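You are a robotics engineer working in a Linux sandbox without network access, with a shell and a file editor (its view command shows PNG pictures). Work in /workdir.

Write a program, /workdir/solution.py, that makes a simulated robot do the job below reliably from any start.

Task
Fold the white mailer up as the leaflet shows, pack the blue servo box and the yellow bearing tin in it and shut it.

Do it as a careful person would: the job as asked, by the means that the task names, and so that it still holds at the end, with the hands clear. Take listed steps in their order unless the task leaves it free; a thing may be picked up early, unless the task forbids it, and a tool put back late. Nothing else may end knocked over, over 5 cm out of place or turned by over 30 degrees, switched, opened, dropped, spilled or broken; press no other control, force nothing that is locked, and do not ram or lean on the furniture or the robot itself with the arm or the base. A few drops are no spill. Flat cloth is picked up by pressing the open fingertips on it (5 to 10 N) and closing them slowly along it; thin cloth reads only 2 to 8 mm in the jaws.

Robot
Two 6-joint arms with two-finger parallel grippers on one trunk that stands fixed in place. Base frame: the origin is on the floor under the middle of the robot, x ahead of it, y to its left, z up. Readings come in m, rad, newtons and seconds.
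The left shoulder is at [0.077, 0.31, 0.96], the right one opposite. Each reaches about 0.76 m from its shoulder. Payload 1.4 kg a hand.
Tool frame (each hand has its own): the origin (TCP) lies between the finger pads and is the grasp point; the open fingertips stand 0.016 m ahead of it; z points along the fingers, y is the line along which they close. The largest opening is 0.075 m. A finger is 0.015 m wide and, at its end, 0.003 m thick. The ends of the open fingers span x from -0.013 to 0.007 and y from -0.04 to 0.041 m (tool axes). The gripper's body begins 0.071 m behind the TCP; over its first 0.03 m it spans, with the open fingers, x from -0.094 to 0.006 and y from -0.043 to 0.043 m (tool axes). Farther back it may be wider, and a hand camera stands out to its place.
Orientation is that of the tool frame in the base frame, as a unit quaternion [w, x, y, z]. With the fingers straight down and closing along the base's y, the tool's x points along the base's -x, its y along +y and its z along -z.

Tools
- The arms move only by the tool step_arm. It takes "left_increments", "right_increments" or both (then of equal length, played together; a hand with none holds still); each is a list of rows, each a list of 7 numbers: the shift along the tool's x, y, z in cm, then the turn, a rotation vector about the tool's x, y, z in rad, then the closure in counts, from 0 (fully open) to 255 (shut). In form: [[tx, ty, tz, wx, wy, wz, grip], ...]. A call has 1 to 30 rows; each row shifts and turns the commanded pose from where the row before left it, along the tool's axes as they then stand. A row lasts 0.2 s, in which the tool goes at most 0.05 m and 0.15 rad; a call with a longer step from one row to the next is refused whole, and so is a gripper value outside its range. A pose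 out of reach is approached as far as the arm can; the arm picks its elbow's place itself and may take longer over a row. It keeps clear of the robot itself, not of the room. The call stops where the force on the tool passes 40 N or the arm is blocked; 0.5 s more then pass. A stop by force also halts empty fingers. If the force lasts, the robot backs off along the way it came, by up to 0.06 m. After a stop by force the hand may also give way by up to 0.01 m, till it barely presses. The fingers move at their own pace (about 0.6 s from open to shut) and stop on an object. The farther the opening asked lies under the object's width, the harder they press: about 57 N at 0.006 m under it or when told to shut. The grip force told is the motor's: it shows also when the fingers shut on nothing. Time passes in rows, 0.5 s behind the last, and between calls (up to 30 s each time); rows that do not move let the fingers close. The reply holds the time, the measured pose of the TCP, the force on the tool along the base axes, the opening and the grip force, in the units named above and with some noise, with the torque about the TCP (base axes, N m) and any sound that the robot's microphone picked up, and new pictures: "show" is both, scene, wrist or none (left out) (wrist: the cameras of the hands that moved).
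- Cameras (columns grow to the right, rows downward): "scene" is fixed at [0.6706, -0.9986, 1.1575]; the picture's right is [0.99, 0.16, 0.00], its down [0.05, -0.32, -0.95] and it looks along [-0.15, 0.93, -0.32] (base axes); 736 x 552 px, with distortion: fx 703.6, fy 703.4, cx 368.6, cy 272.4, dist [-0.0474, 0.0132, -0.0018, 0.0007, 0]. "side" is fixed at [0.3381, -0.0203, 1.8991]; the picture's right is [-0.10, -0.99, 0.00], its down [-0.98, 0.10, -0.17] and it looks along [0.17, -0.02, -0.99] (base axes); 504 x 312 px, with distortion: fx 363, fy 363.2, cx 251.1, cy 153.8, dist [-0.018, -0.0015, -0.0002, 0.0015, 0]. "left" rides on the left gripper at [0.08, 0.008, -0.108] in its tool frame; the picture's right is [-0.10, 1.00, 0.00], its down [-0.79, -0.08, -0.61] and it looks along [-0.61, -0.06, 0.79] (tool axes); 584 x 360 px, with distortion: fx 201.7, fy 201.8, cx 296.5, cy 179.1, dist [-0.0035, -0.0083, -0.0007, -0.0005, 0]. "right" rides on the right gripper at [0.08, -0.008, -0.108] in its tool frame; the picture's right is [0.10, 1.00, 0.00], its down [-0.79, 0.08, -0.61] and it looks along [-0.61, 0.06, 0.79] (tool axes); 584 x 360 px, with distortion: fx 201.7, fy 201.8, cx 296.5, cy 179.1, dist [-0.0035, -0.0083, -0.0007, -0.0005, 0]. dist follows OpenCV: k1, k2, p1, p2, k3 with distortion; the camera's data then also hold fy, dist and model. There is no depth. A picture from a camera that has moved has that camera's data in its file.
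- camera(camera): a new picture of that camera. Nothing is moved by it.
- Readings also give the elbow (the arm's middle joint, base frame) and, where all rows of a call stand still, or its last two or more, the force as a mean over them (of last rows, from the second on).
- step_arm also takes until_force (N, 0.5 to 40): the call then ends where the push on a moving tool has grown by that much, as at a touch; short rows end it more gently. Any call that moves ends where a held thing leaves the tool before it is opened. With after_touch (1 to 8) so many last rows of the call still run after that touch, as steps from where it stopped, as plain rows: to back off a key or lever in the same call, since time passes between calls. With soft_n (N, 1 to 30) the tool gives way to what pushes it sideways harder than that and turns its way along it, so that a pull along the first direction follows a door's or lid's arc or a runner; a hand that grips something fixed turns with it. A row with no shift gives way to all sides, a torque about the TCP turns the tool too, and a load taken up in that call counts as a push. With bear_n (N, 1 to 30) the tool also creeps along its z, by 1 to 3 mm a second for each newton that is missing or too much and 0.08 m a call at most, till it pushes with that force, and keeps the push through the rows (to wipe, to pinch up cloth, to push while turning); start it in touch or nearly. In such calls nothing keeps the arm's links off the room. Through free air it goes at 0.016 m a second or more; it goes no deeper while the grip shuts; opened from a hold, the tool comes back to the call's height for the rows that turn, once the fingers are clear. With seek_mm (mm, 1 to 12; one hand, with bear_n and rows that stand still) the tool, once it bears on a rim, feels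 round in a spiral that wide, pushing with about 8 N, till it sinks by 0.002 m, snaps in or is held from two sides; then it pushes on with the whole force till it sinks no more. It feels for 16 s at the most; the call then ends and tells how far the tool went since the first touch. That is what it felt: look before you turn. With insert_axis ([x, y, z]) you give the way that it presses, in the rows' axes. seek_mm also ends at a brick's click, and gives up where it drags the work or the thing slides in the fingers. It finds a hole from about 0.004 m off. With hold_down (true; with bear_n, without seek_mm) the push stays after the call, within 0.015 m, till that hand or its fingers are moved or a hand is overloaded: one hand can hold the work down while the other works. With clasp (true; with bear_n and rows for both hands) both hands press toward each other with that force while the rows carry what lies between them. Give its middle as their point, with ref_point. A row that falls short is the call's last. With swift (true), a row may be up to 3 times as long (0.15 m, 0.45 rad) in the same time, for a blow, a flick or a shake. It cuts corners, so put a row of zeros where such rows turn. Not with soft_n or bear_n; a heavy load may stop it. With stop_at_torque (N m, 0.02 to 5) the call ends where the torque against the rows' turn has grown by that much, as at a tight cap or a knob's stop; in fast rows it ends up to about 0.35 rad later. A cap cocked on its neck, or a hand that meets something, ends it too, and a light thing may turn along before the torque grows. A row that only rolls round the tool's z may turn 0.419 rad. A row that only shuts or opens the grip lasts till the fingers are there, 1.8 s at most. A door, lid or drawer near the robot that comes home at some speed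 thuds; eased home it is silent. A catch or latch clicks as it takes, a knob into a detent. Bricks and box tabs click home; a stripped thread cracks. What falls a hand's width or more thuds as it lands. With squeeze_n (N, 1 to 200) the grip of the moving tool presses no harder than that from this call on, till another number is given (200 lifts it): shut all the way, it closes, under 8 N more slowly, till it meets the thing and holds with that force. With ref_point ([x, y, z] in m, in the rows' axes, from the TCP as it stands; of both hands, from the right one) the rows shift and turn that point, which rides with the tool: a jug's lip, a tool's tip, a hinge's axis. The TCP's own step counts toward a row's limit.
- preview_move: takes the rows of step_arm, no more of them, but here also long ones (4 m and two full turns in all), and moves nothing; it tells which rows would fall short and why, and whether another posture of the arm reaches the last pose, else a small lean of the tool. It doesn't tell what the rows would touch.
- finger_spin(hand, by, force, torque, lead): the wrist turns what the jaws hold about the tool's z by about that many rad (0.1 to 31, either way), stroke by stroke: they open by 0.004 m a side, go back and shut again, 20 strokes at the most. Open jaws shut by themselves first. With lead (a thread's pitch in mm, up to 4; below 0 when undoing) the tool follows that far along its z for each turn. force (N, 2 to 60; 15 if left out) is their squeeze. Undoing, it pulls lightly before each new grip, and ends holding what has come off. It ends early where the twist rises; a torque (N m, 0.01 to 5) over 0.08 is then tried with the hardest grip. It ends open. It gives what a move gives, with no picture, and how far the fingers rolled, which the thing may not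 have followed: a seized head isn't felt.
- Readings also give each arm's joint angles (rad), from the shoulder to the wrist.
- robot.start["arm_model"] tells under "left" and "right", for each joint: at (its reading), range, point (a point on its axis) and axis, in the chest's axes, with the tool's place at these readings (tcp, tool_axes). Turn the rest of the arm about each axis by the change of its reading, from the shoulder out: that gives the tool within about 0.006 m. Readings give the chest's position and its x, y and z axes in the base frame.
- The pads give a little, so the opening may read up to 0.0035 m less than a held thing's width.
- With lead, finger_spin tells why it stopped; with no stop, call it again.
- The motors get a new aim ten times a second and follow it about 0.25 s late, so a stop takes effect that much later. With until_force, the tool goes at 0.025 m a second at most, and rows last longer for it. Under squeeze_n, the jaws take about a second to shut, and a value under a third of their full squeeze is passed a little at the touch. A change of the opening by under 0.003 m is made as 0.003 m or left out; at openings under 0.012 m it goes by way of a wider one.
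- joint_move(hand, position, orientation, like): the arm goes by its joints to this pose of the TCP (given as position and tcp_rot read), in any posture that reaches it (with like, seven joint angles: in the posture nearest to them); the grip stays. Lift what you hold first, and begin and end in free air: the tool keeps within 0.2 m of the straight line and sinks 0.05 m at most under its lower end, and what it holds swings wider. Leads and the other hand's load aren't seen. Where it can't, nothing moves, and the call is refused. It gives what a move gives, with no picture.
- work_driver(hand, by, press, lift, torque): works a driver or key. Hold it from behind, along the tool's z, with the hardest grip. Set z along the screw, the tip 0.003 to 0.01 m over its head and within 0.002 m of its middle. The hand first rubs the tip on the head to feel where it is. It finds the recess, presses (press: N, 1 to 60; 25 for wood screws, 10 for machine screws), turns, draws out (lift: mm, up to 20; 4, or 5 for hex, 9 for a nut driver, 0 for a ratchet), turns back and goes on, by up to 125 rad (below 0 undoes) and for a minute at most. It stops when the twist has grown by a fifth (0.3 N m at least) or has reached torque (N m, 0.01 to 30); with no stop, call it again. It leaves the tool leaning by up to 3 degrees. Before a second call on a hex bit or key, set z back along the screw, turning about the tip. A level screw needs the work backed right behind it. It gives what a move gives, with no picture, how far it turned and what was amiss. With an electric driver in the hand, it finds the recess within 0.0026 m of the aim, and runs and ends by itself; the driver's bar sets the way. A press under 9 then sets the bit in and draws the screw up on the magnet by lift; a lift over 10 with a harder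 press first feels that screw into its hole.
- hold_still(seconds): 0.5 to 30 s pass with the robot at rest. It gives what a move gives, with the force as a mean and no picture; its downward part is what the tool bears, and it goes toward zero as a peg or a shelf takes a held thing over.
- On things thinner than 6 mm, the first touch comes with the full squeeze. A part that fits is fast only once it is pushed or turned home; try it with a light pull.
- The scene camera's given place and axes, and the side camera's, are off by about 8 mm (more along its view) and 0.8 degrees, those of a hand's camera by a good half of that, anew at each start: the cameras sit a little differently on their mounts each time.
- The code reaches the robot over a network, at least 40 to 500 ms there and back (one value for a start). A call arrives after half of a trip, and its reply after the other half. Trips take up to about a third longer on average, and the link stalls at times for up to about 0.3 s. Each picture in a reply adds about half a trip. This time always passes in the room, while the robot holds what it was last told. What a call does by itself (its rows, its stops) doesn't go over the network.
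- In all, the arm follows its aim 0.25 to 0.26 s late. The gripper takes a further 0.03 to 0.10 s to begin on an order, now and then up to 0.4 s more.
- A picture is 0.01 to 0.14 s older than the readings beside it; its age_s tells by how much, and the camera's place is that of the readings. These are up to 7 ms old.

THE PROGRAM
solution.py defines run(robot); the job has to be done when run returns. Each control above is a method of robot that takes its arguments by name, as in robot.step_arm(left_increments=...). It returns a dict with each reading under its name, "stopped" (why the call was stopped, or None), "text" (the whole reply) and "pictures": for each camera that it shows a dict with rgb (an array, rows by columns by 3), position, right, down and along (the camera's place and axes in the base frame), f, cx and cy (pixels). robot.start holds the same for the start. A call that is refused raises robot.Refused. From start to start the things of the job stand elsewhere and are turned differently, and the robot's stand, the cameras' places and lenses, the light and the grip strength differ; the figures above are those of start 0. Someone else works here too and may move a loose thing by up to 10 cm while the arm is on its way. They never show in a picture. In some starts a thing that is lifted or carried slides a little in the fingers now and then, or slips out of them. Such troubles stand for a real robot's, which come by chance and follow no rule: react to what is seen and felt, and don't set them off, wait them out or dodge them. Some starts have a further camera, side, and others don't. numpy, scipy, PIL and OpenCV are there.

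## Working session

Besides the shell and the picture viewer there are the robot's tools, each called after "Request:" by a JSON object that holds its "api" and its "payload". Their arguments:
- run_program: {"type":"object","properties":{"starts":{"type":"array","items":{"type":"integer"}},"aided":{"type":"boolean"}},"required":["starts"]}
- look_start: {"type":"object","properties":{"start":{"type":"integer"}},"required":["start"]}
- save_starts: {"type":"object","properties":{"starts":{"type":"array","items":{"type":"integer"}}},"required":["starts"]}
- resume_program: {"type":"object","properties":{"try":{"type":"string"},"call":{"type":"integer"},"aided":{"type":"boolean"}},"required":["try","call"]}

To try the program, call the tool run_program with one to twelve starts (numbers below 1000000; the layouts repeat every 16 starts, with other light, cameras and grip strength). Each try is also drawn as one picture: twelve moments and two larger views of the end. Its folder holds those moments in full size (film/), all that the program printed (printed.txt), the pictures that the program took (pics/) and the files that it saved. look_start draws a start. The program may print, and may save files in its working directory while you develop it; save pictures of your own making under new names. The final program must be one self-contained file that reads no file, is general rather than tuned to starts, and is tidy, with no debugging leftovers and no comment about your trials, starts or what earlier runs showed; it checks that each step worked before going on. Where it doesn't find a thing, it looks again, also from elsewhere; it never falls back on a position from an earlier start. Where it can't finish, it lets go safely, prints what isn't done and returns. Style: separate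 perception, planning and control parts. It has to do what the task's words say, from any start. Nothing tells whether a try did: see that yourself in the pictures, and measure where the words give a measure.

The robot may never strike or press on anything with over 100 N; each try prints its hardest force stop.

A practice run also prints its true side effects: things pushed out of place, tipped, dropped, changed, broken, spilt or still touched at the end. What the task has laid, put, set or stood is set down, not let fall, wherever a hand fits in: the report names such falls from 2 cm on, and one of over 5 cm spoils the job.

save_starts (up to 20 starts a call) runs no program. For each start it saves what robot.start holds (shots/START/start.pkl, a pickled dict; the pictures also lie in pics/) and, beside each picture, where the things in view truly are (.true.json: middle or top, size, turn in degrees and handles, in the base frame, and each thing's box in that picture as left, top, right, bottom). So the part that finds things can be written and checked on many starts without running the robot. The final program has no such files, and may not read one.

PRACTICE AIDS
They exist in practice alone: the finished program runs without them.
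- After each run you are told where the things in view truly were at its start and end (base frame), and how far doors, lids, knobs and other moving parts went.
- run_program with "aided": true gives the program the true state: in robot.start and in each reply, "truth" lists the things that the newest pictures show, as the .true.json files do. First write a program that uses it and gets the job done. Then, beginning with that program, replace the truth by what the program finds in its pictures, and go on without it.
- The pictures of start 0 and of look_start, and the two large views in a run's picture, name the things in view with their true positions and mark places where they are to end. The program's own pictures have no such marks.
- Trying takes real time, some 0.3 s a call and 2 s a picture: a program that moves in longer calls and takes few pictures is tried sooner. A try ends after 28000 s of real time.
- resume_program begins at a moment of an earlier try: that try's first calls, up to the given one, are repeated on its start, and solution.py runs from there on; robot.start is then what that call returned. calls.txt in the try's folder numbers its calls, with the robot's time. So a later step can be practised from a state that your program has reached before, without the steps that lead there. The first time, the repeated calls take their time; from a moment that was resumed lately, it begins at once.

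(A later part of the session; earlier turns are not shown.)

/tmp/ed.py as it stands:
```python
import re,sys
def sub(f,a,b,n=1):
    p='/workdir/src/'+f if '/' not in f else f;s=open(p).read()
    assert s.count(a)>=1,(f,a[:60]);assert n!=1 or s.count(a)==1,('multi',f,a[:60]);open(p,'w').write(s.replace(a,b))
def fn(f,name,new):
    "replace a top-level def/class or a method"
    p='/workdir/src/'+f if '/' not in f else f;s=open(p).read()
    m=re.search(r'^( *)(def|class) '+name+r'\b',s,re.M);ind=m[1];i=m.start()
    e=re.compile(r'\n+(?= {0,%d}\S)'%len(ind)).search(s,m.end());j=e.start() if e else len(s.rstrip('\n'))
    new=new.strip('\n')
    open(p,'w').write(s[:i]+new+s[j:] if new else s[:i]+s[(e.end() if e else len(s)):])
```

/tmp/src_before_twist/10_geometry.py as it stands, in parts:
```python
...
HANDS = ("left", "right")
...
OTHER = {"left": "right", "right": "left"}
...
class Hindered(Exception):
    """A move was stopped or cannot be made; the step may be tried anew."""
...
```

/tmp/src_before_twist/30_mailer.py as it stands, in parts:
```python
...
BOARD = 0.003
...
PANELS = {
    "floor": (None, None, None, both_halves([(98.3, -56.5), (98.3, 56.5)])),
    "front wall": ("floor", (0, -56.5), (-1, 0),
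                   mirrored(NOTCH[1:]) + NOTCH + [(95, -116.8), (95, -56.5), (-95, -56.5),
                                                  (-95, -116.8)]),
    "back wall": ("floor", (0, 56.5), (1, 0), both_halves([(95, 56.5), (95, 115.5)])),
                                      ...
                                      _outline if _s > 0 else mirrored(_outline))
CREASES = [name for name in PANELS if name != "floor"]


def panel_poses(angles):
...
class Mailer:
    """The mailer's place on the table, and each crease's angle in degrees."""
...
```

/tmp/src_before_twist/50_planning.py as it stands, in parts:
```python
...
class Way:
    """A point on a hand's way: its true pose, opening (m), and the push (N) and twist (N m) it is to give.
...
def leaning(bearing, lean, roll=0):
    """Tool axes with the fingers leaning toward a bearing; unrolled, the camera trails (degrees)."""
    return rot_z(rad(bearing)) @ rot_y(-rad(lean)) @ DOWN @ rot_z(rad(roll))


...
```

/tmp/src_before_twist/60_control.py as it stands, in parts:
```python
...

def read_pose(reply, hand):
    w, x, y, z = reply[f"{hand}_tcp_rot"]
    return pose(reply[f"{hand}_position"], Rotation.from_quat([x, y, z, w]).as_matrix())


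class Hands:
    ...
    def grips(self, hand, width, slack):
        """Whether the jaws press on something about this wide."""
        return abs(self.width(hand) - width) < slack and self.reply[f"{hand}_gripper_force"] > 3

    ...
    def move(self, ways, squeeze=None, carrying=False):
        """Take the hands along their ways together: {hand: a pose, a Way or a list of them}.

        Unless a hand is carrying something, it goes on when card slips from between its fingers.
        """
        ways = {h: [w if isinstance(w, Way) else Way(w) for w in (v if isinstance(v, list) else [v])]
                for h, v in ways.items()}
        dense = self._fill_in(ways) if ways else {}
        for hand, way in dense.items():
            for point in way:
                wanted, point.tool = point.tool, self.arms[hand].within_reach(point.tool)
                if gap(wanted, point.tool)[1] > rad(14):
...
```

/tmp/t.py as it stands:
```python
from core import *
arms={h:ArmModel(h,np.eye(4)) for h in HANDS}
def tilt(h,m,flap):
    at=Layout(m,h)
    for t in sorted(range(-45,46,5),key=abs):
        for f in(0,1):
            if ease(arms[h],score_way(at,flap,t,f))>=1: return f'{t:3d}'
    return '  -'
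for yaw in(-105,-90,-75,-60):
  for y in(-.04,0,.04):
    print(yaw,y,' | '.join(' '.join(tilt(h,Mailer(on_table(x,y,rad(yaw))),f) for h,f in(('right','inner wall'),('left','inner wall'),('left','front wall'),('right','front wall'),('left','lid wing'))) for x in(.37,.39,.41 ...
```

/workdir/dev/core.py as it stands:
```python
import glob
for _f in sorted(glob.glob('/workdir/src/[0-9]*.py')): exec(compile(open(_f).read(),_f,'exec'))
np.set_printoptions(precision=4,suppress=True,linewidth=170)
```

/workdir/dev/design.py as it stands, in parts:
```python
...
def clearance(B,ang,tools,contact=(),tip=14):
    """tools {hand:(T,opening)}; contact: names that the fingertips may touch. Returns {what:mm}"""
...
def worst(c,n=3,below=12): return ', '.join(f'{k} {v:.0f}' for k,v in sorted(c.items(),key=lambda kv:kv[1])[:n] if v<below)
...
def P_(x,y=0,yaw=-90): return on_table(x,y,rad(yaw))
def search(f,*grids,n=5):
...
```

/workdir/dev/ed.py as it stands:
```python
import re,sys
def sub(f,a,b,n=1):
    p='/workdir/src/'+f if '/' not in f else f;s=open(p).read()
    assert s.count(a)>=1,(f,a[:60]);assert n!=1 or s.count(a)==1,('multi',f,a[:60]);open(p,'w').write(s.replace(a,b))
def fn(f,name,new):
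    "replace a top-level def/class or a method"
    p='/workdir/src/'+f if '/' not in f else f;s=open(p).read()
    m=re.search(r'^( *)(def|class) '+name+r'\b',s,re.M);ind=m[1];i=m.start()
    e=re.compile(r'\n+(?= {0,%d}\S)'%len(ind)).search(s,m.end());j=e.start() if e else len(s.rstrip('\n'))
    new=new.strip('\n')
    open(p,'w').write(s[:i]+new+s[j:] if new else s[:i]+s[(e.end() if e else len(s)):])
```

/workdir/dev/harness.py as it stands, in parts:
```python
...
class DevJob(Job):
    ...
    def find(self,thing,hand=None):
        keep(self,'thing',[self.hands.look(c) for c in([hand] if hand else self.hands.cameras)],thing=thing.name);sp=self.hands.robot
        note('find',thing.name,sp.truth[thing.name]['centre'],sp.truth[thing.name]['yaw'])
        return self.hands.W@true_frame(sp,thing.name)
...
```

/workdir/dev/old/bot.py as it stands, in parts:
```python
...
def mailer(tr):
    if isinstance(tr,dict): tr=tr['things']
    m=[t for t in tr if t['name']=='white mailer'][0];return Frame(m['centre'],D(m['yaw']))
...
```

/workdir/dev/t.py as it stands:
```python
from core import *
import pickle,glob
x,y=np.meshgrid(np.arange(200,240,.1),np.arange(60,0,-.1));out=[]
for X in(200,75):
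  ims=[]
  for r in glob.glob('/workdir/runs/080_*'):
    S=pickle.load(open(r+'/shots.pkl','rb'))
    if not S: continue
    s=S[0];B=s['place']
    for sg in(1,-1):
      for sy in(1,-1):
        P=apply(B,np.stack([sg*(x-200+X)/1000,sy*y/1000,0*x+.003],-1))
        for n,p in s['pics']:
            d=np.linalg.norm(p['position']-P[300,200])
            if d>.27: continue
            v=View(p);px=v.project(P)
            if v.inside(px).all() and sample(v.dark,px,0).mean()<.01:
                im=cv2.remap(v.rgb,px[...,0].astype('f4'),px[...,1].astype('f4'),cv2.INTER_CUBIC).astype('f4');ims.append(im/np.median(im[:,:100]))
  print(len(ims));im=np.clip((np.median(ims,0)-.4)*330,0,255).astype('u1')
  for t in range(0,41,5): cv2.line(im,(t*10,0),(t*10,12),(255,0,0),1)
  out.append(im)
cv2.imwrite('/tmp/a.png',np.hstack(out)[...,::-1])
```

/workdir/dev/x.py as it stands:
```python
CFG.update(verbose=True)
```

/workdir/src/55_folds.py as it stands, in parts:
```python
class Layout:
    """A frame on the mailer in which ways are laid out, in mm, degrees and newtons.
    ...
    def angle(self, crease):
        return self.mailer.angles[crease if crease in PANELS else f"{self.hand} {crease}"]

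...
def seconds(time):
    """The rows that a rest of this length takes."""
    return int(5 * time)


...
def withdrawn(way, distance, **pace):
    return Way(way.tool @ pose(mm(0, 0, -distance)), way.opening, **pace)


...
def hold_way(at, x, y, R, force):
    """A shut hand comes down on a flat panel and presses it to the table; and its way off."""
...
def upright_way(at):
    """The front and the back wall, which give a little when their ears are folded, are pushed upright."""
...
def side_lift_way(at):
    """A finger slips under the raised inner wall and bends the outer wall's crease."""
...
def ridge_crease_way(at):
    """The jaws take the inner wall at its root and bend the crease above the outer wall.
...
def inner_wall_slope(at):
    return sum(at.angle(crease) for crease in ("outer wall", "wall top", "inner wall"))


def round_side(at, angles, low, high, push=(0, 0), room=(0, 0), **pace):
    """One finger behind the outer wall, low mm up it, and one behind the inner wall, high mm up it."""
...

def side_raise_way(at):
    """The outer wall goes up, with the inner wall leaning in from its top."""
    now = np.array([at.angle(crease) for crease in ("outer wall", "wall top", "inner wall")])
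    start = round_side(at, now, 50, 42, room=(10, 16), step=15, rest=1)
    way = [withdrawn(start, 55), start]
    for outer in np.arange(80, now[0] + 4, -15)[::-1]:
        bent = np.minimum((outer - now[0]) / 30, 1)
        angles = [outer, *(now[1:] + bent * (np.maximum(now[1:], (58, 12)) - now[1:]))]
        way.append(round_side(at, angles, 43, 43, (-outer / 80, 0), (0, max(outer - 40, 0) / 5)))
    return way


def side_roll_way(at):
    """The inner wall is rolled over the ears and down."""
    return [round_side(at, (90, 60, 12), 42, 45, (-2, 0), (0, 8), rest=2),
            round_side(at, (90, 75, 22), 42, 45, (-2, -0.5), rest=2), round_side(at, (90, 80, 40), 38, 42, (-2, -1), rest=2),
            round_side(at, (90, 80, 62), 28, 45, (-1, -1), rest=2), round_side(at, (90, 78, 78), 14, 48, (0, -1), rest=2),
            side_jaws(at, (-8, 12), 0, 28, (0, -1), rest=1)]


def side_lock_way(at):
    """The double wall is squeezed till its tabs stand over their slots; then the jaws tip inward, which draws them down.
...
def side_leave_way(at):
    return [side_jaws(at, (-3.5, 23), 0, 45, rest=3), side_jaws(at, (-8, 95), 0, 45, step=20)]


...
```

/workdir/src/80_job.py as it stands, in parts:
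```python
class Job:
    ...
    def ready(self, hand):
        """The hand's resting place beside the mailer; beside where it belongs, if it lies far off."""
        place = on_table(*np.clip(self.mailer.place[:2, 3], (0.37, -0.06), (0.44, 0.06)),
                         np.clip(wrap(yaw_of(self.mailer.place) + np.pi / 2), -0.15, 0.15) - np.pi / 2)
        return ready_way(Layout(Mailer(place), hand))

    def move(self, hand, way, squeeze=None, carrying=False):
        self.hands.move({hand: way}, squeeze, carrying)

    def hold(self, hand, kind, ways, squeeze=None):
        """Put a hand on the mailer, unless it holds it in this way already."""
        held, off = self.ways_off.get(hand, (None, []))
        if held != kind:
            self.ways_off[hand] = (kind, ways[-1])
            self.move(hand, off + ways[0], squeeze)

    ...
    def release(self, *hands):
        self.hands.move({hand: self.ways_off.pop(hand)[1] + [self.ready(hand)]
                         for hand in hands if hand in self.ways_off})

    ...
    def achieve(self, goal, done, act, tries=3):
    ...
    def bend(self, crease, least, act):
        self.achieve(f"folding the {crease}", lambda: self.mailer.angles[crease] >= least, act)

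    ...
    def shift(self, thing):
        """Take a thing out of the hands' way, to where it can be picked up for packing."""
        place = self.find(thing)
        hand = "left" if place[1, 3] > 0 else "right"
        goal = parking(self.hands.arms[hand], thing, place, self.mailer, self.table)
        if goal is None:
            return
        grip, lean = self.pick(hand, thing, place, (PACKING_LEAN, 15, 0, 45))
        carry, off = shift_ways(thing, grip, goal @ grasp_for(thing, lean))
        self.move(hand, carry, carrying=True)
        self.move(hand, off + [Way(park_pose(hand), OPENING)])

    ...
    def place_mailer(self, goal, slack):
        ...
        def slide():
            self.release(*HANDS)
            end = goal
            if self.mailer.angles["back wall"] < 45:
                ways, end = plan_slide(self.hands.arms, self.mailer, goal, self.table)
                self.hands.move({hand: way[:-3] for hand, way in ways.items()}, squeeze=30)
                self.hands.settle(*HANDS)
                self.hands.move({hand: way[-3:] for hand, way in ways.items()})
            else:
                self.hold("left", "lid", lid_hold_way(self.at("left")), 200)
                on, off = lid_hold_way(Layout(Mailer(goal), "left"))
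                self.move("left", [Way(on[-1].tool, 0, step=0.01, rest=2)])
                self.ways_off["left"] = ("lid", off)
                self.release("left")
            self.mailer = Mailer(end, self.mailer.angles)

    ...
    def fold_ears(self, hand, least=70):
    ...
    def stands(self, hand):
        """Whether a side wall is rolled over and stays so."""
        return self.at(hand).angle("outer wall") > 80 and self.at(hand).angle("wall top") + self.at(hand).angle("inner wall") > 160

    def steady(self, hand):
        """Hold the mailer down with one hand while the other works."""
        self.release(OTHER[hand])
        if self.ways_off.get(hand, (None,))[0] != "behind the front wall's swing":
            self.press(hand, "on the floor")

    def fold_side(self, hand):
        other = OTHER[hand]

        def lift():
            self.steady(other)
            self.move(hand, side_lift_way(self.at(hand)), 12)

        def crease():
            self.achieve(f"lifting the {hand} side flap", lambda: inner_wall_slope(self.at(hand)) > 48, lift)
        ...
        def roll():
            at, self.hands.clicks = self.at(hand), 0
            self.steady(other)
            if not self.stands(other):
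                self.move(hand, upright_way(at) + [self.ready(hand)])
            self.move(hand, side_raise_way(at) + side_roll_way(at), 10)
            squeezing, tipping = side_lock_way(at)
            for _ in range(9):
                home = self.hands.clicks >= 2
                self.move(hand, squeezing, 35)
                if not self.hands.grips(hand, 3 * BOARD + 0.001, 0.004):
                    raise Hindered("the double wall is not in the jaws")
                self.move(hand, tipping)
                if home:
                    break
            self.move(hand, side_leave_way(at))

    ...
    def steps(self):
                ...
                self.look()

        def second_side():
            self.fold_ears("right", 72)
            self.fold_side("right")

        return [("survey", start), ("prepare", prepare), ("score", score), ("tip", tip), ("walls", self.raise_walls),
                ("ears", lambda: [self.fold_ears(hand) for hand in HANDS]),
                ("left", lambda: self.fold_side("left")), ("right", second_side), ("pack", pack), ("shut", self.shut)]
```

```bash
cd /workdir/dev; cat > /tmp/s.py <<'EOF'
from design import *
def A(o,t,i,w=83): return {'front wall':w,'back wall':w,**{f'{h} {k}':v for h in HANDS for k,v in(('front ear',85),('back ear',85))},'right outer wall':o,'right wall top':t,'right inner wall':i,'left outer wall':90,'left wall top':75,'left inner wall':90}
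def f(x,y,b,l,r):
    for B in(P_(.39,0),P_(.425,.02,-85),P_(.39,-.02,-95)):
        at=Layout(Mailer(B),'right');on,off=hold_way(at,x,y,leaning(b,l,r),16)
        L=Layout(Mailer(B),'left');w=side_roll_way(L)[-1]
        for a in(A(50,49,27),A(55,47,70)):
            yield clearance(B,a,{'right':(on[-1].tool,0),'left':(w.tool,w.opening)},contact=('floor','left inner wall','left outer wall'))if 0 else {k:v for k,v in clearance(B,a,{'right':(on[-1].tool,0),'left':(w.tool,w.opening)},contact=('floor',)).items() if k[:2]!='l:' and k not in('r:floor','r:table')}
        yield {k:v for k,v in clearance(B,A(55,47,70),{'right':(on[0].tool,0)}).items()}
search(f,(-15,-25,-35),(-15,0,15),(30,55,80),(14,22,28),(0,25,50),n=10)
print([worst(c,5,30) for c in f(-35,10,15,30,25)])
EOF
cp /tmp/s.py t.py; time python3 t.py
```

```text
-2 (-35, 0, 30, 28, 0) hands -2, r:right inner wall -1, r:lid 2, r:front wall 2
-2 (-35, 15, 30, 28, 0) hands -2, r:lid -1, r:right inner wall -1, r:tuck flap -0
-3 (-35, -15, 30, 28, 50) hands -3, r:right inner wall -1, r:front wall -1, r:right front ear 9
-5 (-35, 15, 30, 28, 25) hands -5, r:right inner wall 0, r:tuck flap 8, r:front wall 12
-5 (-35, 15, 55, 28, 0) hands -5, r:lid -1, r:right inner wall -1, r:tuck flap 7
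-7 (-35, 0, 30, 28, 25) hands -7, r:front wall -1, r:right inner wall 0, r:right wall top 17
-7 (-35, 0, 30, 28, 50) hands -7, r:front wall -1, r:right inner wall -1, r:right front ear 5
-7 (-35, 15, 80, 14, 0) hands -7, r:lid -1, r:tuck flap -1, r:right inner wall 4
-8 (-35, 0, 80, 14, 0) hands -8, r:lid -1, r:tuck flap -1, r:right inner wall 4
-8 (-35, -15, 55, 28, 0) hands -8, r:right inner wall -1, r:front wall 1, r:right front ear 7
['r:right inner wall 5, r:tuck flap 6, r:right front ear 9, hands 11, r:front wall 13', 'r:right inner wall -1, r:tuck flap 6, r:right front ear 9, hands 11, r:front wall 13', '', 'r:tuck flap 2, r:right inner wall 5, r:right front ear 9, hands 12, r:front wall 13', 'r:right inner wall -1, r:tuck flap 2, r:right front ear 9, hands 12, r:front wall 13', '', 'r:right inner wall 5, r:tuck flap 8, r:right front ear 9, hands 9, r:front wall 13', 'r:right inner wall -1, r:tuck flap 8, r:right front ear 9, hands 9, r:front wall 13', '']
real	1m12.516s
user	1m12.545s
sys	0m0.076s
```

```bash
cd /workdir/dev; cat > /tmp/e.py <<'EOF'
from ed import *
fn('55_folds.py','side_raise_way','''def side_raise_way(at):
    """The outer wall goes up, with the inner wall leaning in from its top."""
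    now = np.array([at.angle(crease) for crease in SIDE_CREASES])
    start = round_side(at, now, 50, 42, room=(10, 16), step=15, rest=1)
    way = [withdrawn(start, 55), start]
    for outer in np.arange(80, now[0] + 4, -15)[::-1]:
        bent = np.minimum((outer - now[0]) / 30, 1)
        angles = [outer, *(now[1:] + bent * (np.maximum(now[1:], (58, 12)) - now[1:]))]
        way.append(round_side(at, angles, 43, 43, (-outer / 80, 0), (0, max(outer - 40, 0) / 5)))
    return way + [round_side(at, (90, 60, 12), 42, 45, (-2, 0), (0, 8), rest=2)]


def side_yield_way(at):
    """The raised outer wall is held a moment and let spring back half way."""
    clear = round_side(at, (45, 49, 27), 50, 42, room=(10, 16), step=12)
    return [round_side(at, (90, 60, 12), 42, 45, (-2, 0), (0, 8), rest=seconds(1.5)),
            round_side(at, (68, 55, 25), 43, 43, room=(0, 8), step=12), clear, withdrawn(clear, 55)]
''')
sub('55_folds.py','''    return [round_side(at, (90, 60, 12), 42, 45, (-2, 0), (0, 8), rest=2),
            round_side(at, (90, 75, 22)''','''    return [round_side(at, (90, 75, 22)''')
sub('55_folds.py','''for crease in ("outer wall", "wall top", "inner wall"))''','''for crease in SIDE_CREASES)''')
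sub('30_mailer.py','''CREASES = [name for name in PANELS if name != "floor"]
''','''CREASES = [name for name in PANELS if name != "floor"]
SIDE_CREASES = ("outer wall", "wall top", "inner wall")
''')
fn('80_job.py','fold_side','''    def raise_side(self, hand):
        """Bend the creases of an outer wall so that it stays half up, where the ears cannot jam it."""
        def lift():
            self.steady(OTHER[hand])
            self.move(hand, side_lift_way(self.at(hand)), 12)

        def crease():
            self.achieve(f"lifting the {hand} side flap", lambda: inner_wall_slope(self.at(hand)) > 48, lift)
            self.steady(OTHER[hand])
            grip, bending, off = ridge_crease_way(self.at(hand))
            self.move(hand, grip, 22)
            self.move(hand, bending + off, 50)

        def stand_up():
            self.steady(OTHER[hand])
            self.move(hand, side_raise_way(self.at(hand)) + side_yield_way(self.at(hand)), 10)

        self.bend(f"{hand} wall top", 42, crease, tries=5)
        self.bend(f"{hand} outer wall", 35, stand_up)

    def lock_side(self, hand):
        """Roll an inner wall over the ears and work it down till both its tabs have clicked."""
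        def roll():
            at, self.hands.clicks = self.at(hand), 0
            self.steady(OTHER[hand])
            if not self.stands(OTHER[hand]):
                self.move(hand, upright_way(at) + [self.ready(hand)])
            self.move(hand, side_raise_way(at) + side_roll_way(at), 10)
            squeezing, tipping = side_lock_way(at)
            for _ in range(9):
                home = self.hands.clicks >= 2
                self.move(hand, squeezing, 35)
                if not self.hands.grips(hand, 3 * BOARD + 0.001, 0.004):
                    raise Hindered("the double wall is not in the jaws")
                self.move(hand, tipping)
                if home:
                    break
            self.move(hand, side_leave_way(at))

        self.achieve(f"locking the {hand} side wall", lambda: self.stands(hand), roll)
''')
fn('80_job.py','bend','''    def bend(self, crease, least, act, tries=3):
        self.achieve(f"folding the {crease}", lambda: self.mailer.angles[crease] >= least, act, tries)
''')
sub('80_job.py','''        def second_side():
            self.fold_ears("right", 72)
            self.fold_side("right")

''','')
sub('80_job.py','''("left", lambda: self.fold_side("left")), ("right", second_side), ''','''("sides", lambda: [self.raise_side(hand) for hand in ("right", "left")]),
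                ("left", lambda: self.lock_side("left")), ("right", lambda: self.lock_side("right")), ''')
EOF
python3 /tmp/e.py; cd ..; dev/mk dev/x.py
```

```text
(no output)
```

Request:
{"api": "resume_program", "payload": {"try": "088_start1", "call": 199, "aided": true}}

```text
start 1: the program ran to its end; ended at 772 s after 85 calls; force stops 0; side effects: parcel left dust is still touched; parcel left roll is still touched; picture: runs/099_start1/film.png
truly, at the start (base frame, m): white mailer middle [0.379, -0.068, 0.741], turned -93.0 degrees; blue servo box middle [0.455, 0.297, 0.75], turned -53.0 degrees; white mailer inside top [0.383, -0.068, 0.743], turned -93.0 degrees; yellow bearing tin middle [0.441, -0.378, 0.748], turned 55.0 degrees; white mailer left front ear middle [0.301, 0.056, 0.741], turned to -0.0 degrees (shut 90.0, open 0.0); white mailer left outer wall middle [0.386, 0.06, 0.741], turned to -0.0 degrees (shut 90.0, open 0.0); white mailer left wall top middle [0.387, 0.093, 0.741], turned to 0.0 degrees (shut 90.0, open 0.0); white mailer left inner wall middle [0.389, 0.125, 0.741], turned to 0.0 degrees (shut 90.0, open 0.0); white mailer front wall middle [0.293, -0.063, 0.741], turned to 0.0 degrees (shut 90.0, open 0.0); white mailer left back ear middle [0.47, 0.047, 0.741], turned to 0.0 degrees (shut 90.0, open 0.0); white mailer back wall middle [0.465, -0.073, 0.741], turned to -0.0 degrees (shut 90.0, open 0.0); white mailer right front ear middle [0.287, -0.183, 0.741], turned to -0.0 degrees (shut 90.0, open 0.0); white mailer right inner wall middle [0.368, -0.261, 0.741], turned to 0.0 degrees (shut 90.0, open 0.0); white mailer right outer wall middle [0.371, -0.196, 0.741], turned to -0.0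 degrees (shut 90.0, open 0.0); white mailer left lid wing middle [0.556, 0.031, 0.741], turned to 0.0 degrees (shut 90.0, open 0.0); white mailer right wall top middle [0.37, -0.229, 0.741], turned to 0.0 degrees (shut 90.0, open 0.0)
truly, at the end (base frame, m): white mailer middle [0.465, 0.295, 0.798], turned -45.0 degrees; blue servo box middle [0.441, 0.434, 0.75], turned 15.0 degrees; white mailer inside top [0.468, 0.298, 0.796], turned -45.0 degrees; yellow bearing tin middle [0.44, -0.411, 0.748], turned 119.0 degrees; white mailer left lid wing middle [0.486, 0.468, 0.774], turned to -13.3 degrees (shut 90.0, open 0.0); white mailer left wall top middle [0.432, 0.401, 0.819], turned to 82.5 degrees (shut 90.0, open 0.0); white mailer left outer wall middle [0.412, 0.384, 0.804], turned to 89.5 degrees (shut 90.0, open 0.0); white mailer lid middle [0.561, 0.391, 0.789], turned to -8.0 degrees (shut 90.0, open 0.0); white mailer back wall middle [0.507, 0.332, 0.762], turned to 84.0 degrees (shut 90.0, open 0.0); white mailer tuck flap middle [0.614, 0.448, 0.811], turned to -0.9 degrees (shut 90.0, open 0.0); white mailer front wall middle [0.459, 0.297, 0.862], turned to 90.0 degrees (shut 90.0, open 0.0); white mailer right wall top middle [0.566, 0.267, 0.837], turned to 88.4 degrees (shut 90.0, open 0.0); white mailer right outer wall middle [0.552, 0.246, 0.822], turned to 89.5 degrees (shut 90.0, open 0.0); white mailer right lid wing middle [0.638, 0.315, 0.8], turned to 0.2 degrees (shut 90.0, open 0.0); spray can middle [0.885, 0.49, 0.829], turned -90.0 degrees; lid middle [0.885, 0.49, 0.913], turned -90.0 degrees
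truly, parts that move: white mailer left front ear turns from 90 (shut) to 0 (open) degrees: -0 at the start, -0 to 92.9 on the way, 89.5 at the end; white mailer left outer wall turns from 90 (shut) to 0 (open) degrees: -0 at the start, -0.1 to 90.6 on the way, 89.5 at the end; white mailer left wall top turns from 90 (shut) to 0 (open) degrees: 0 at the start, 0 to 83.2 on the way, 82.5 at the end; white mailer left inner wall turns from 90 (shut) to 0 (open) degrees: 0 at the start, 0 to 111.8 on the way, 96.7 at the end; white mailer front wall turns from 90 (shut) to 0 (open) degrees: 0 at the start, 0 to 90 on the way, 90 at the end; white mailer left back ear turns from 90 (shut) to 0 (open) degrees: 0 at the start, 0 to 92.4 on the way, 89.4 at the end; white mailer back wall turns from 90 (shut) to 0 (open) degrees: -0 at the start, -0 to 88.6 on the way, 84 at the end; white mailer right front ear turns from 90 (shut) to 0 (open) degrees: -0 at the start, -0 to 90 on the way, 89.5 at the end
```

```bash
cd /workdir; dev/lg 1 150 "release|w9/|w8/"
```

```text
#### 099_start1
resumed /workdir/runs/088_start1/ck_ears.pkl 0.0009
 201 lift r[224 -19 85] w11/0 F2 RFE=80 RBE=83 ROW=32 @392,11,-90
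LOOK 205 lift: RFE=80 ROW=32 @392,11,-90
 207 crease r[159 -37 6] w4/25 F14 RBE=76 ROW=-0 RWT=46 RIW=31 @392,11,-90
 209 crease r[165 -46 101] w35/0 F3 ROW=10 RWT=49 RIW=27 @392,11,-90
LOOK 213 crease: ROW=10 RWT=49 @392,11,-90
 215 stand_up r[195 -42 94] w67/0 F2 RBE=87 ROW=45 @392,11,-90
LOOK 219 stand_up: ROW=45 @392,11,-90
 221 hold r[37 7 10] w0/29 F22 @392,11,-90
 223 lift l[-226 -20 81] w11/0 F2 LBE=82 LOW=32 @392,11,-90
LOOK 227 lift: LOW=32 @392,11,-90
 229 crease l[-159 -35 5] w5/24 F14 LBE=76 LOW=-0 LWT=39 LIW=39 @393,11,-90
 231 crease l[-164 -45 99] w35/0 F2 LOW=10 LWT=49 LIW=27 @393,11,-90
LOOK 235 crease: LOW=10 LWT=49 @393,11,-90
 237 stand_up l[-194 -40 95] w67/0 F3 LBE=86 LOW=45 @393,11,-90
LOOK 241 stand_up: LBE=86 LOW=45 @393,11,-90
== sides call 242 t=641
 245 roll l[-193 -20 138] w0/27 F2 FW=83 BW=84 LBE=78 LLW=20 LOW=42 ROW=41 @392,11,-89
 248 roll l[-88 -13 14] w28/1 F4 BW=81 LFE=89 LBE=89 LOW=89 LWT=67 LIW=94 @393,11,-89
 250 roll l[-95 -19 12] w17/0 F5 LIW=109 @393,11,-89
 252 roll l[-96 -19 12] w17/0 F2 LWT=76 LIW=103 @393,11,-89
 #254 heard: click, click
 254 roll l[-95 -18 11] w17/0 F5 FW=87 BW=87 LWT=81 LIW=98 RBE=81 ROW=38 @393,11,-89
 256 roll l[-94 -18 13] w17/0 F3 @393,11,-89
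 257 roll l[-90 -18 95] w45/0 F2 @393,11,-89
LOOK 261 roll: FW=87 BW=87 LFE=90 LBE=90 LLW=20 LOW=90 LWT=83 LIW=96 RBE=81 ROW=38 @393,11,-89
== left call 262 t=710
 264 hold l[-36 9 10] w0/45 F21 @393,11,-89
 267 roll r[87 -15 17] w27/3 F7 RFE=90 RBE=90 ROW=90 RWT=99 RIW=60 @393,11,-89
 #269 heard: click, click
 269 roll r[96 -18 12] w17/0 F3 RWT=86 RIW=93 @393,11,-89
 271 roll r[96 -19 12] w17/0 F5 RWT=89 RIW=90 @393,11,-89
 272 roll r[90 -18 95] w45/0 F2 @393,11,-89
LOOK 276 roll: RFE=90 RBE=90 ROW=90 RWT=89 RIW=90 @393,11,-89
== right call 277 t=758
find blue servo box [0.445, 0.424, 0.75] 19.0
 282 pick l[-103 84 49] w75/0 F4 FW=90 L=-2 LLW=4 @481,297,-37 tilt 59
find blue servo box [0.441, 0.433, 0.75] 15.0
 284 pick l[-92 100 34] w20/1 F11 BW=84 L=-8 LLW=-14 @464,296,-45 tilt 60
ck
 self.move(hand, above[1:] + down, squeeze=20)
 ~~~~~~~~~^^^^^^^^^^^^^^^^^^^^^^^^^^^^^^^^^^^^
 File "solution.py", line 1471, in move
 self.hands.move({hand: way}, squeeze, carrying)
 ~~~~~~~~~~~~~~~^^^^^^^^^^^^^^^^^^^^^^^^^^^^^^^^
 File "solution.py", line 1781, in _move2
 try: _move(self,ways,*a,**k)
 ~~~~~^^^^^^^^^^^^^^^^^^
 File "solution.py", line 1313, in move
 raise Hindered(f"the {hand} hand was held back")
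<run_path>.Hindered: the left hand was held back

END FW=90 BW=84 L=-8 LFE=90 LBE=89 LLW=-14 LOW=90 LWT=82 LIW=97 RFE=90 RBE=90 ROW=90 RWT=88 RIW=91 @464,296,-45 tilt 60 calls 284 real 490 from 19:12:
```

```bash
cd /workdir/dev; cat > /tmp/e.py <<'EOF'
from ed import *
fn('80_job.py','move','''    def move(self, hand, way, squeeze=None, carrying=False):
        """Take a hand along a way, first off the mailer if it holds it."""
        off = self.ways_off.pop(hand)[1] if hand in self.ways_off else []
        self.hands.move({hand: off + way}, squeeze, carrying)
''')
fn('80_job.py','hold','''    def hold(self, hand, kind, ways, squeeze=None):
        """Put a hand on the mailer, unless it holds it in this way already."""
        if self.ways_off.get(hand, (None,))[0] != kind:
            self.move(hand, ways[0], squeeze)
            self.ways_off[hand] = (kind, ways[1])
''')
sub('80_job.py','''                self.move("left", [Way(on[-1].tool, 0, step=0.01, rest=2)])
''','''                self.hands.move({"left": Way(on[-1].tool, 0, step=0.01, rest=2)})
''')
sub('80_job.py','''        place = self.find(thing)
        hand = "left" if place[1, 3] > self.mailer''','''        self.release(*HANDS)
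        place = self.find(thing)
        hand = "left" if place[1, 3] > self.mailer''')
EOF
python3 /tmp/e.py; cd ..; dev/mk dev/x.py
```

```text
(no output)
```

Request:
{"api": "resume_program", "payload": {"try": "099_start1", "call": 277, "aided": true}}

```text
start 1: the program ran to its end; ended at 906 s after 60 calls; force stops 0; side effects: none; picture: runs/100_start1/film.png
truly, at the start (base frame, m): white mailer middle [0.379, -0.068, 0.741], turned -93.0 degrees; blue servo box middle [0.455, 0.297, 0.75], turned -53.0 degrees; white mailer inside top [0.383, -0.068, 0.743], turned -93.0 degrees; yellow bearing tin middle [0.441, -0.378, 0.748], turned 55.0 degrees; white mailer left front ear middle [0.301, 0.056, 0.741], turned to -0.0 degrees (shut 90.0, open 0.0); white mailer left outer wall middle [0.386, 0.06, 0.741], turned to -0.0 degrees (shut 90.0, open 0.0); white mailer left wall top middle [0.387, 0.093, 0.741], turned to 0.0 degrees (shut 90.0, open 0.0); white mailer left inner wall middle [0.389, 0.125, 0.741], turned to 0.0 degrees (shut 90.0, open 0.0); white mailer front wall middle [0.293, -0.063, 0.741], turned to 0.0 degrees (shut 90.0, open 0.0); white mailer left back ear middle [0.47, 0.047, 0.741], turned to 0.0 degrees (shut 90.0, open 0.0); white mailer back wall middle [0.465, -0.073, 0.741], turned to -0.0 degrees (shut 90.0, open 0.0); white mailer right front ear middle [0.287, -0.183, 0.741], turned to -0.0 degrees (shut 90.0, open 0.0); white mailer right inner wall middle [0.368, -0.261, 0.741], turned to 0.0 degrees (shut 90.0, open 0.0); white mailer right outer wall middle [0.371, -0.196, 0.741], turned to -0.0 degrees (shut 90.0, open 0.0); white mailer left lid wing middle [0.556, 0.031, 0.741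], turned to 0.0 degrees (shut 90.0, open 0.0); white mailer right wall top middle [0.37, -0.229, 0.741], turned to 0.0 degrees (shut 90.0, open 0.0)
truly, at the end (base frame, m): white mailer middle [0.404, 0.01, 0.741], turned -89.0 degrees; white mailer left wall top middle [0.402, 0.105, 0.801], turned to 82.8 degrees (shut 90.0, open 0.0); white mailer right wall top middle [0.406, -0.086, 0.801], turned to 89.0 degrees (shut 90.0, open 0.0); white mailer left outer wall middle [0.402, 0.108, 0.771], turned to 89.6 degrees (shut 90.0, open 0.0); white mailer left inner wall middle [0.402, 0.101, 0.772], turned to 96.4 degrees (shut 90.0, open 0.0); white mailer right outer wall middle [0.406, -0.089, 0.771], turned to 89.5 degrees (shut 90.0, open 0.0); white mailer right inner wall middle [0.406, -0.082, 0.772], turned to 90.3 degrees (shut 90.0, open 0.0); white mailer right lid wing middle [0.406, -0.072, 0.777], turned to 102.9 degrees (shut 90.0, open 0.0); white mailer lid middle [0.404, 0.01, 0.798], turned to 91.2 degrees (shut 90.0, open 0.0); white mailer front wall middle [0.347, 0.008, 0.771], turned to 89.2 degrees (shut 90.0, open 0.0)
truly, parts that move: white mailer left front ear turns from 90 (shut) to 0 (open) degrees: -0 at the start, -0 to 92.9 on the way, 89.5 at the end; white mailer left outer wall turns from 90 (shut) to 0 (open) degrees: -0 at the start, -0.1 to 90.6 on the way, 89.6 at the end; white mailer left wall top turns from 90 (shut) to 0 (open) degrees: 0 at the start, 0 to 83 on the way, 82.8 at the end; white mailer left inner wall turns from 90 (shut) to 0 (open) degrees: 0 at the start, 0 to 111.8 on the way, 96.4 at the end; white mailer front wall turns from 90 (shut) to 0 (open) degrees: 0 at the start, 0 to 89.5 on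 the way, 89.2 at the end; white mailer left back ear turns from 90 (shut) to 0 (open) degrees: 0 at the start, 0 to 92.4 on the way, 89.5 at the end; white mailer back wall turns from 90 (shut) to 0 (open) degrees: -0 at the start, -0 to 91.3 on the way, 91.2 at the end; white mailer right front ear turns from 90 (shut) to 0 (open) degrees: -0 at the start, -0 to 90 on the way, 89.5 at the end
```

```bash
cd /workdir; dev/lg 1 150 "w9/|w8/"
```

```text
#### 100_start1
resumed /workdir/runs/099_start1/ck_right.pkl 0.0008
 278 release l[-191 -25 138] w0/44 F2 @394,10,-89
find blue servo box [0.445, 0.424, 0.75] 19.0
 283 pick l[-411 53 42] w75/0 F2 @394,10,-89
find blue servo box [0.445, 0.424, 0.75] 19.0
 285 pick l[-414 54 4] w46/17 F3 @394,10,-89
 287 pack l[-37 -3 8] w46/17 F5 @394,10,-89
 288 pack l[-32 -51 100] w55/0 F3 @394,11,-90
LOOK 293 pack: @394,11,-90
find yellow bearing tin [0.44, -0.411, 0.748] 119.0
 298 pick r[428 45 44] w75/0 F1 @394,11,-90
find yellow bearing tin [0.44, -0.411, 0.748] 119.0
 300 pick r[427 45 5] w48/16 F1 @394,11,-90
 302 pack r[36 -3 8] w48/17 F4 @394,11,-90
 303 pack r[31 -49 103] w58/0 F3 @394,11,-90
LOOK 308 pack: @394,11,-90
== pack call 309 t=815
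 310 hold l[-61 57 119] w2/58 F2 LLW=3 @393,11,-90
 313 crease_tuck r[180 37 202] w30/0 F4 TF=37 @394,11,-90
LOOK 317 crease_tuck: TF=37 LLW=3 @394,11,-90
 322 release r[186 -38 139] w24/0 F2 RLW=103 @398,7,-88
LOOK 326 crease_tuck: LLW=172 RLW=103 @398,7,-88
 328 close r[52 44 156] w35/2 F6 L=2 TF=113 @399,8,-89
 329 release l[-188 -28 137] w23/0 F1 LLW=103 @399,8,-89
 331 close r[106 -56 133] w55/0 F3 BW=91 L=91 TF=88 @404,10,-89
LOOK 336 close: L=91 TF=88 LLW=103 @404,10,-89
== shut call 337 t=906
END FW=89 BW=91 L=91 TF=88 LFE=90 LBE=90 LLW=103 LOW=90 LWT=83 LIW=96 RFE=90 RBE=90 RLW=103 ROW=90 RWT=89 RIW=90 @404,10,-89 calls 337 real 163 from 1
```

```bash
cd /workdir/dev; cat > /tmp/e.py <<'EOF'
from ed import *
sub('60_control.py','''                slip = re.search(r"row (\\d+).*left the tool", self.reply["text"])
                if carrying or not slip:
                    raise Hindered(self.reply["stopped"] or "a pose was out of reach")
                done = int(slip[1])
''','''                harmless = re.search(BARELY_SHORT, self.reply["text"]) or not carrying and re.search(SLIPPED, self.reply["text"])
                if not harmless:
                    raise Hindered((self.reply["stopped"] or "a pose was out of reach").split(" (the readings")[0])
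                done = int(harmless[1])
''')
sub('60_control.py','''def read_pose(''','''SLIPPED = r"row (\\d+).*left the tool"
BARELY_SHORT = r"out of reach.*?row (\\d+).*short by 0\\.0(0\\d*)? m and 0\\.0"


def read_pose(''')
sub('60_control.py','''Unless a hand is carrying something, it goes on when card slips from between its fingers.''','''They go on after a pose that was all but reached and, unless they are carrying something,
        when card slips from between the fingers.''')
EOF
python3 /tmp/e.py; cd ..; dev/mk dev/x.py; cat > dev/sm <<'EOF'
#!/usr/bin/env python3
"dev/sm N : one-paragraph summary of the last N runs"
import sys,glob,re
ds=sorted(glob.glob('/workdir/runs/*'),key=lambda d:int(d.split('/')[-1].split('_')[0]));last=ds[-1].split('/')[-1].split('_')[0]
ds=[d for d in ds if d.split('/')[-1].split('_')[0]==(sys.argv[1] if len(sys.argv)>1 else last)]
for d in ds:
    L=open(d+'/log.txt').read().split('\n');out=[];looks=[]
    for l in L:
        l=re.sub(r'\s+',' ',l).strip()
        if l.startswith('LOOK'): looks.append(l.split()[2].rstrip(':'))
        elif l.startswith('=='):
            cnt=[]
            for k in looks:
                if cnt and cnt[-1][0]==k: cnt[-1][1]+=1
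                else: cnt.append([k,1])
            out.append(f"{l.split()[1]}@{l.split()[3]}({len(looks)})");looks=[]
        elif l.startswith('#') and 'click' not in l and 'left the tool' not in l: out.append('['+re.sub(r'stopped in |approached as far as the arm can: |the force on the tool passed its limit at ','',l)[:95]+']')
        elif l.startswith('END') or 'Unfinished:' in l or 'Error' in l or 'Hindered:' in l: out.append('\n   '+l[:190])
    print('##',d.split('/')[-1],' '.join(out))
EOF
chmod +x dev/sm
```

```text
(no output)
```

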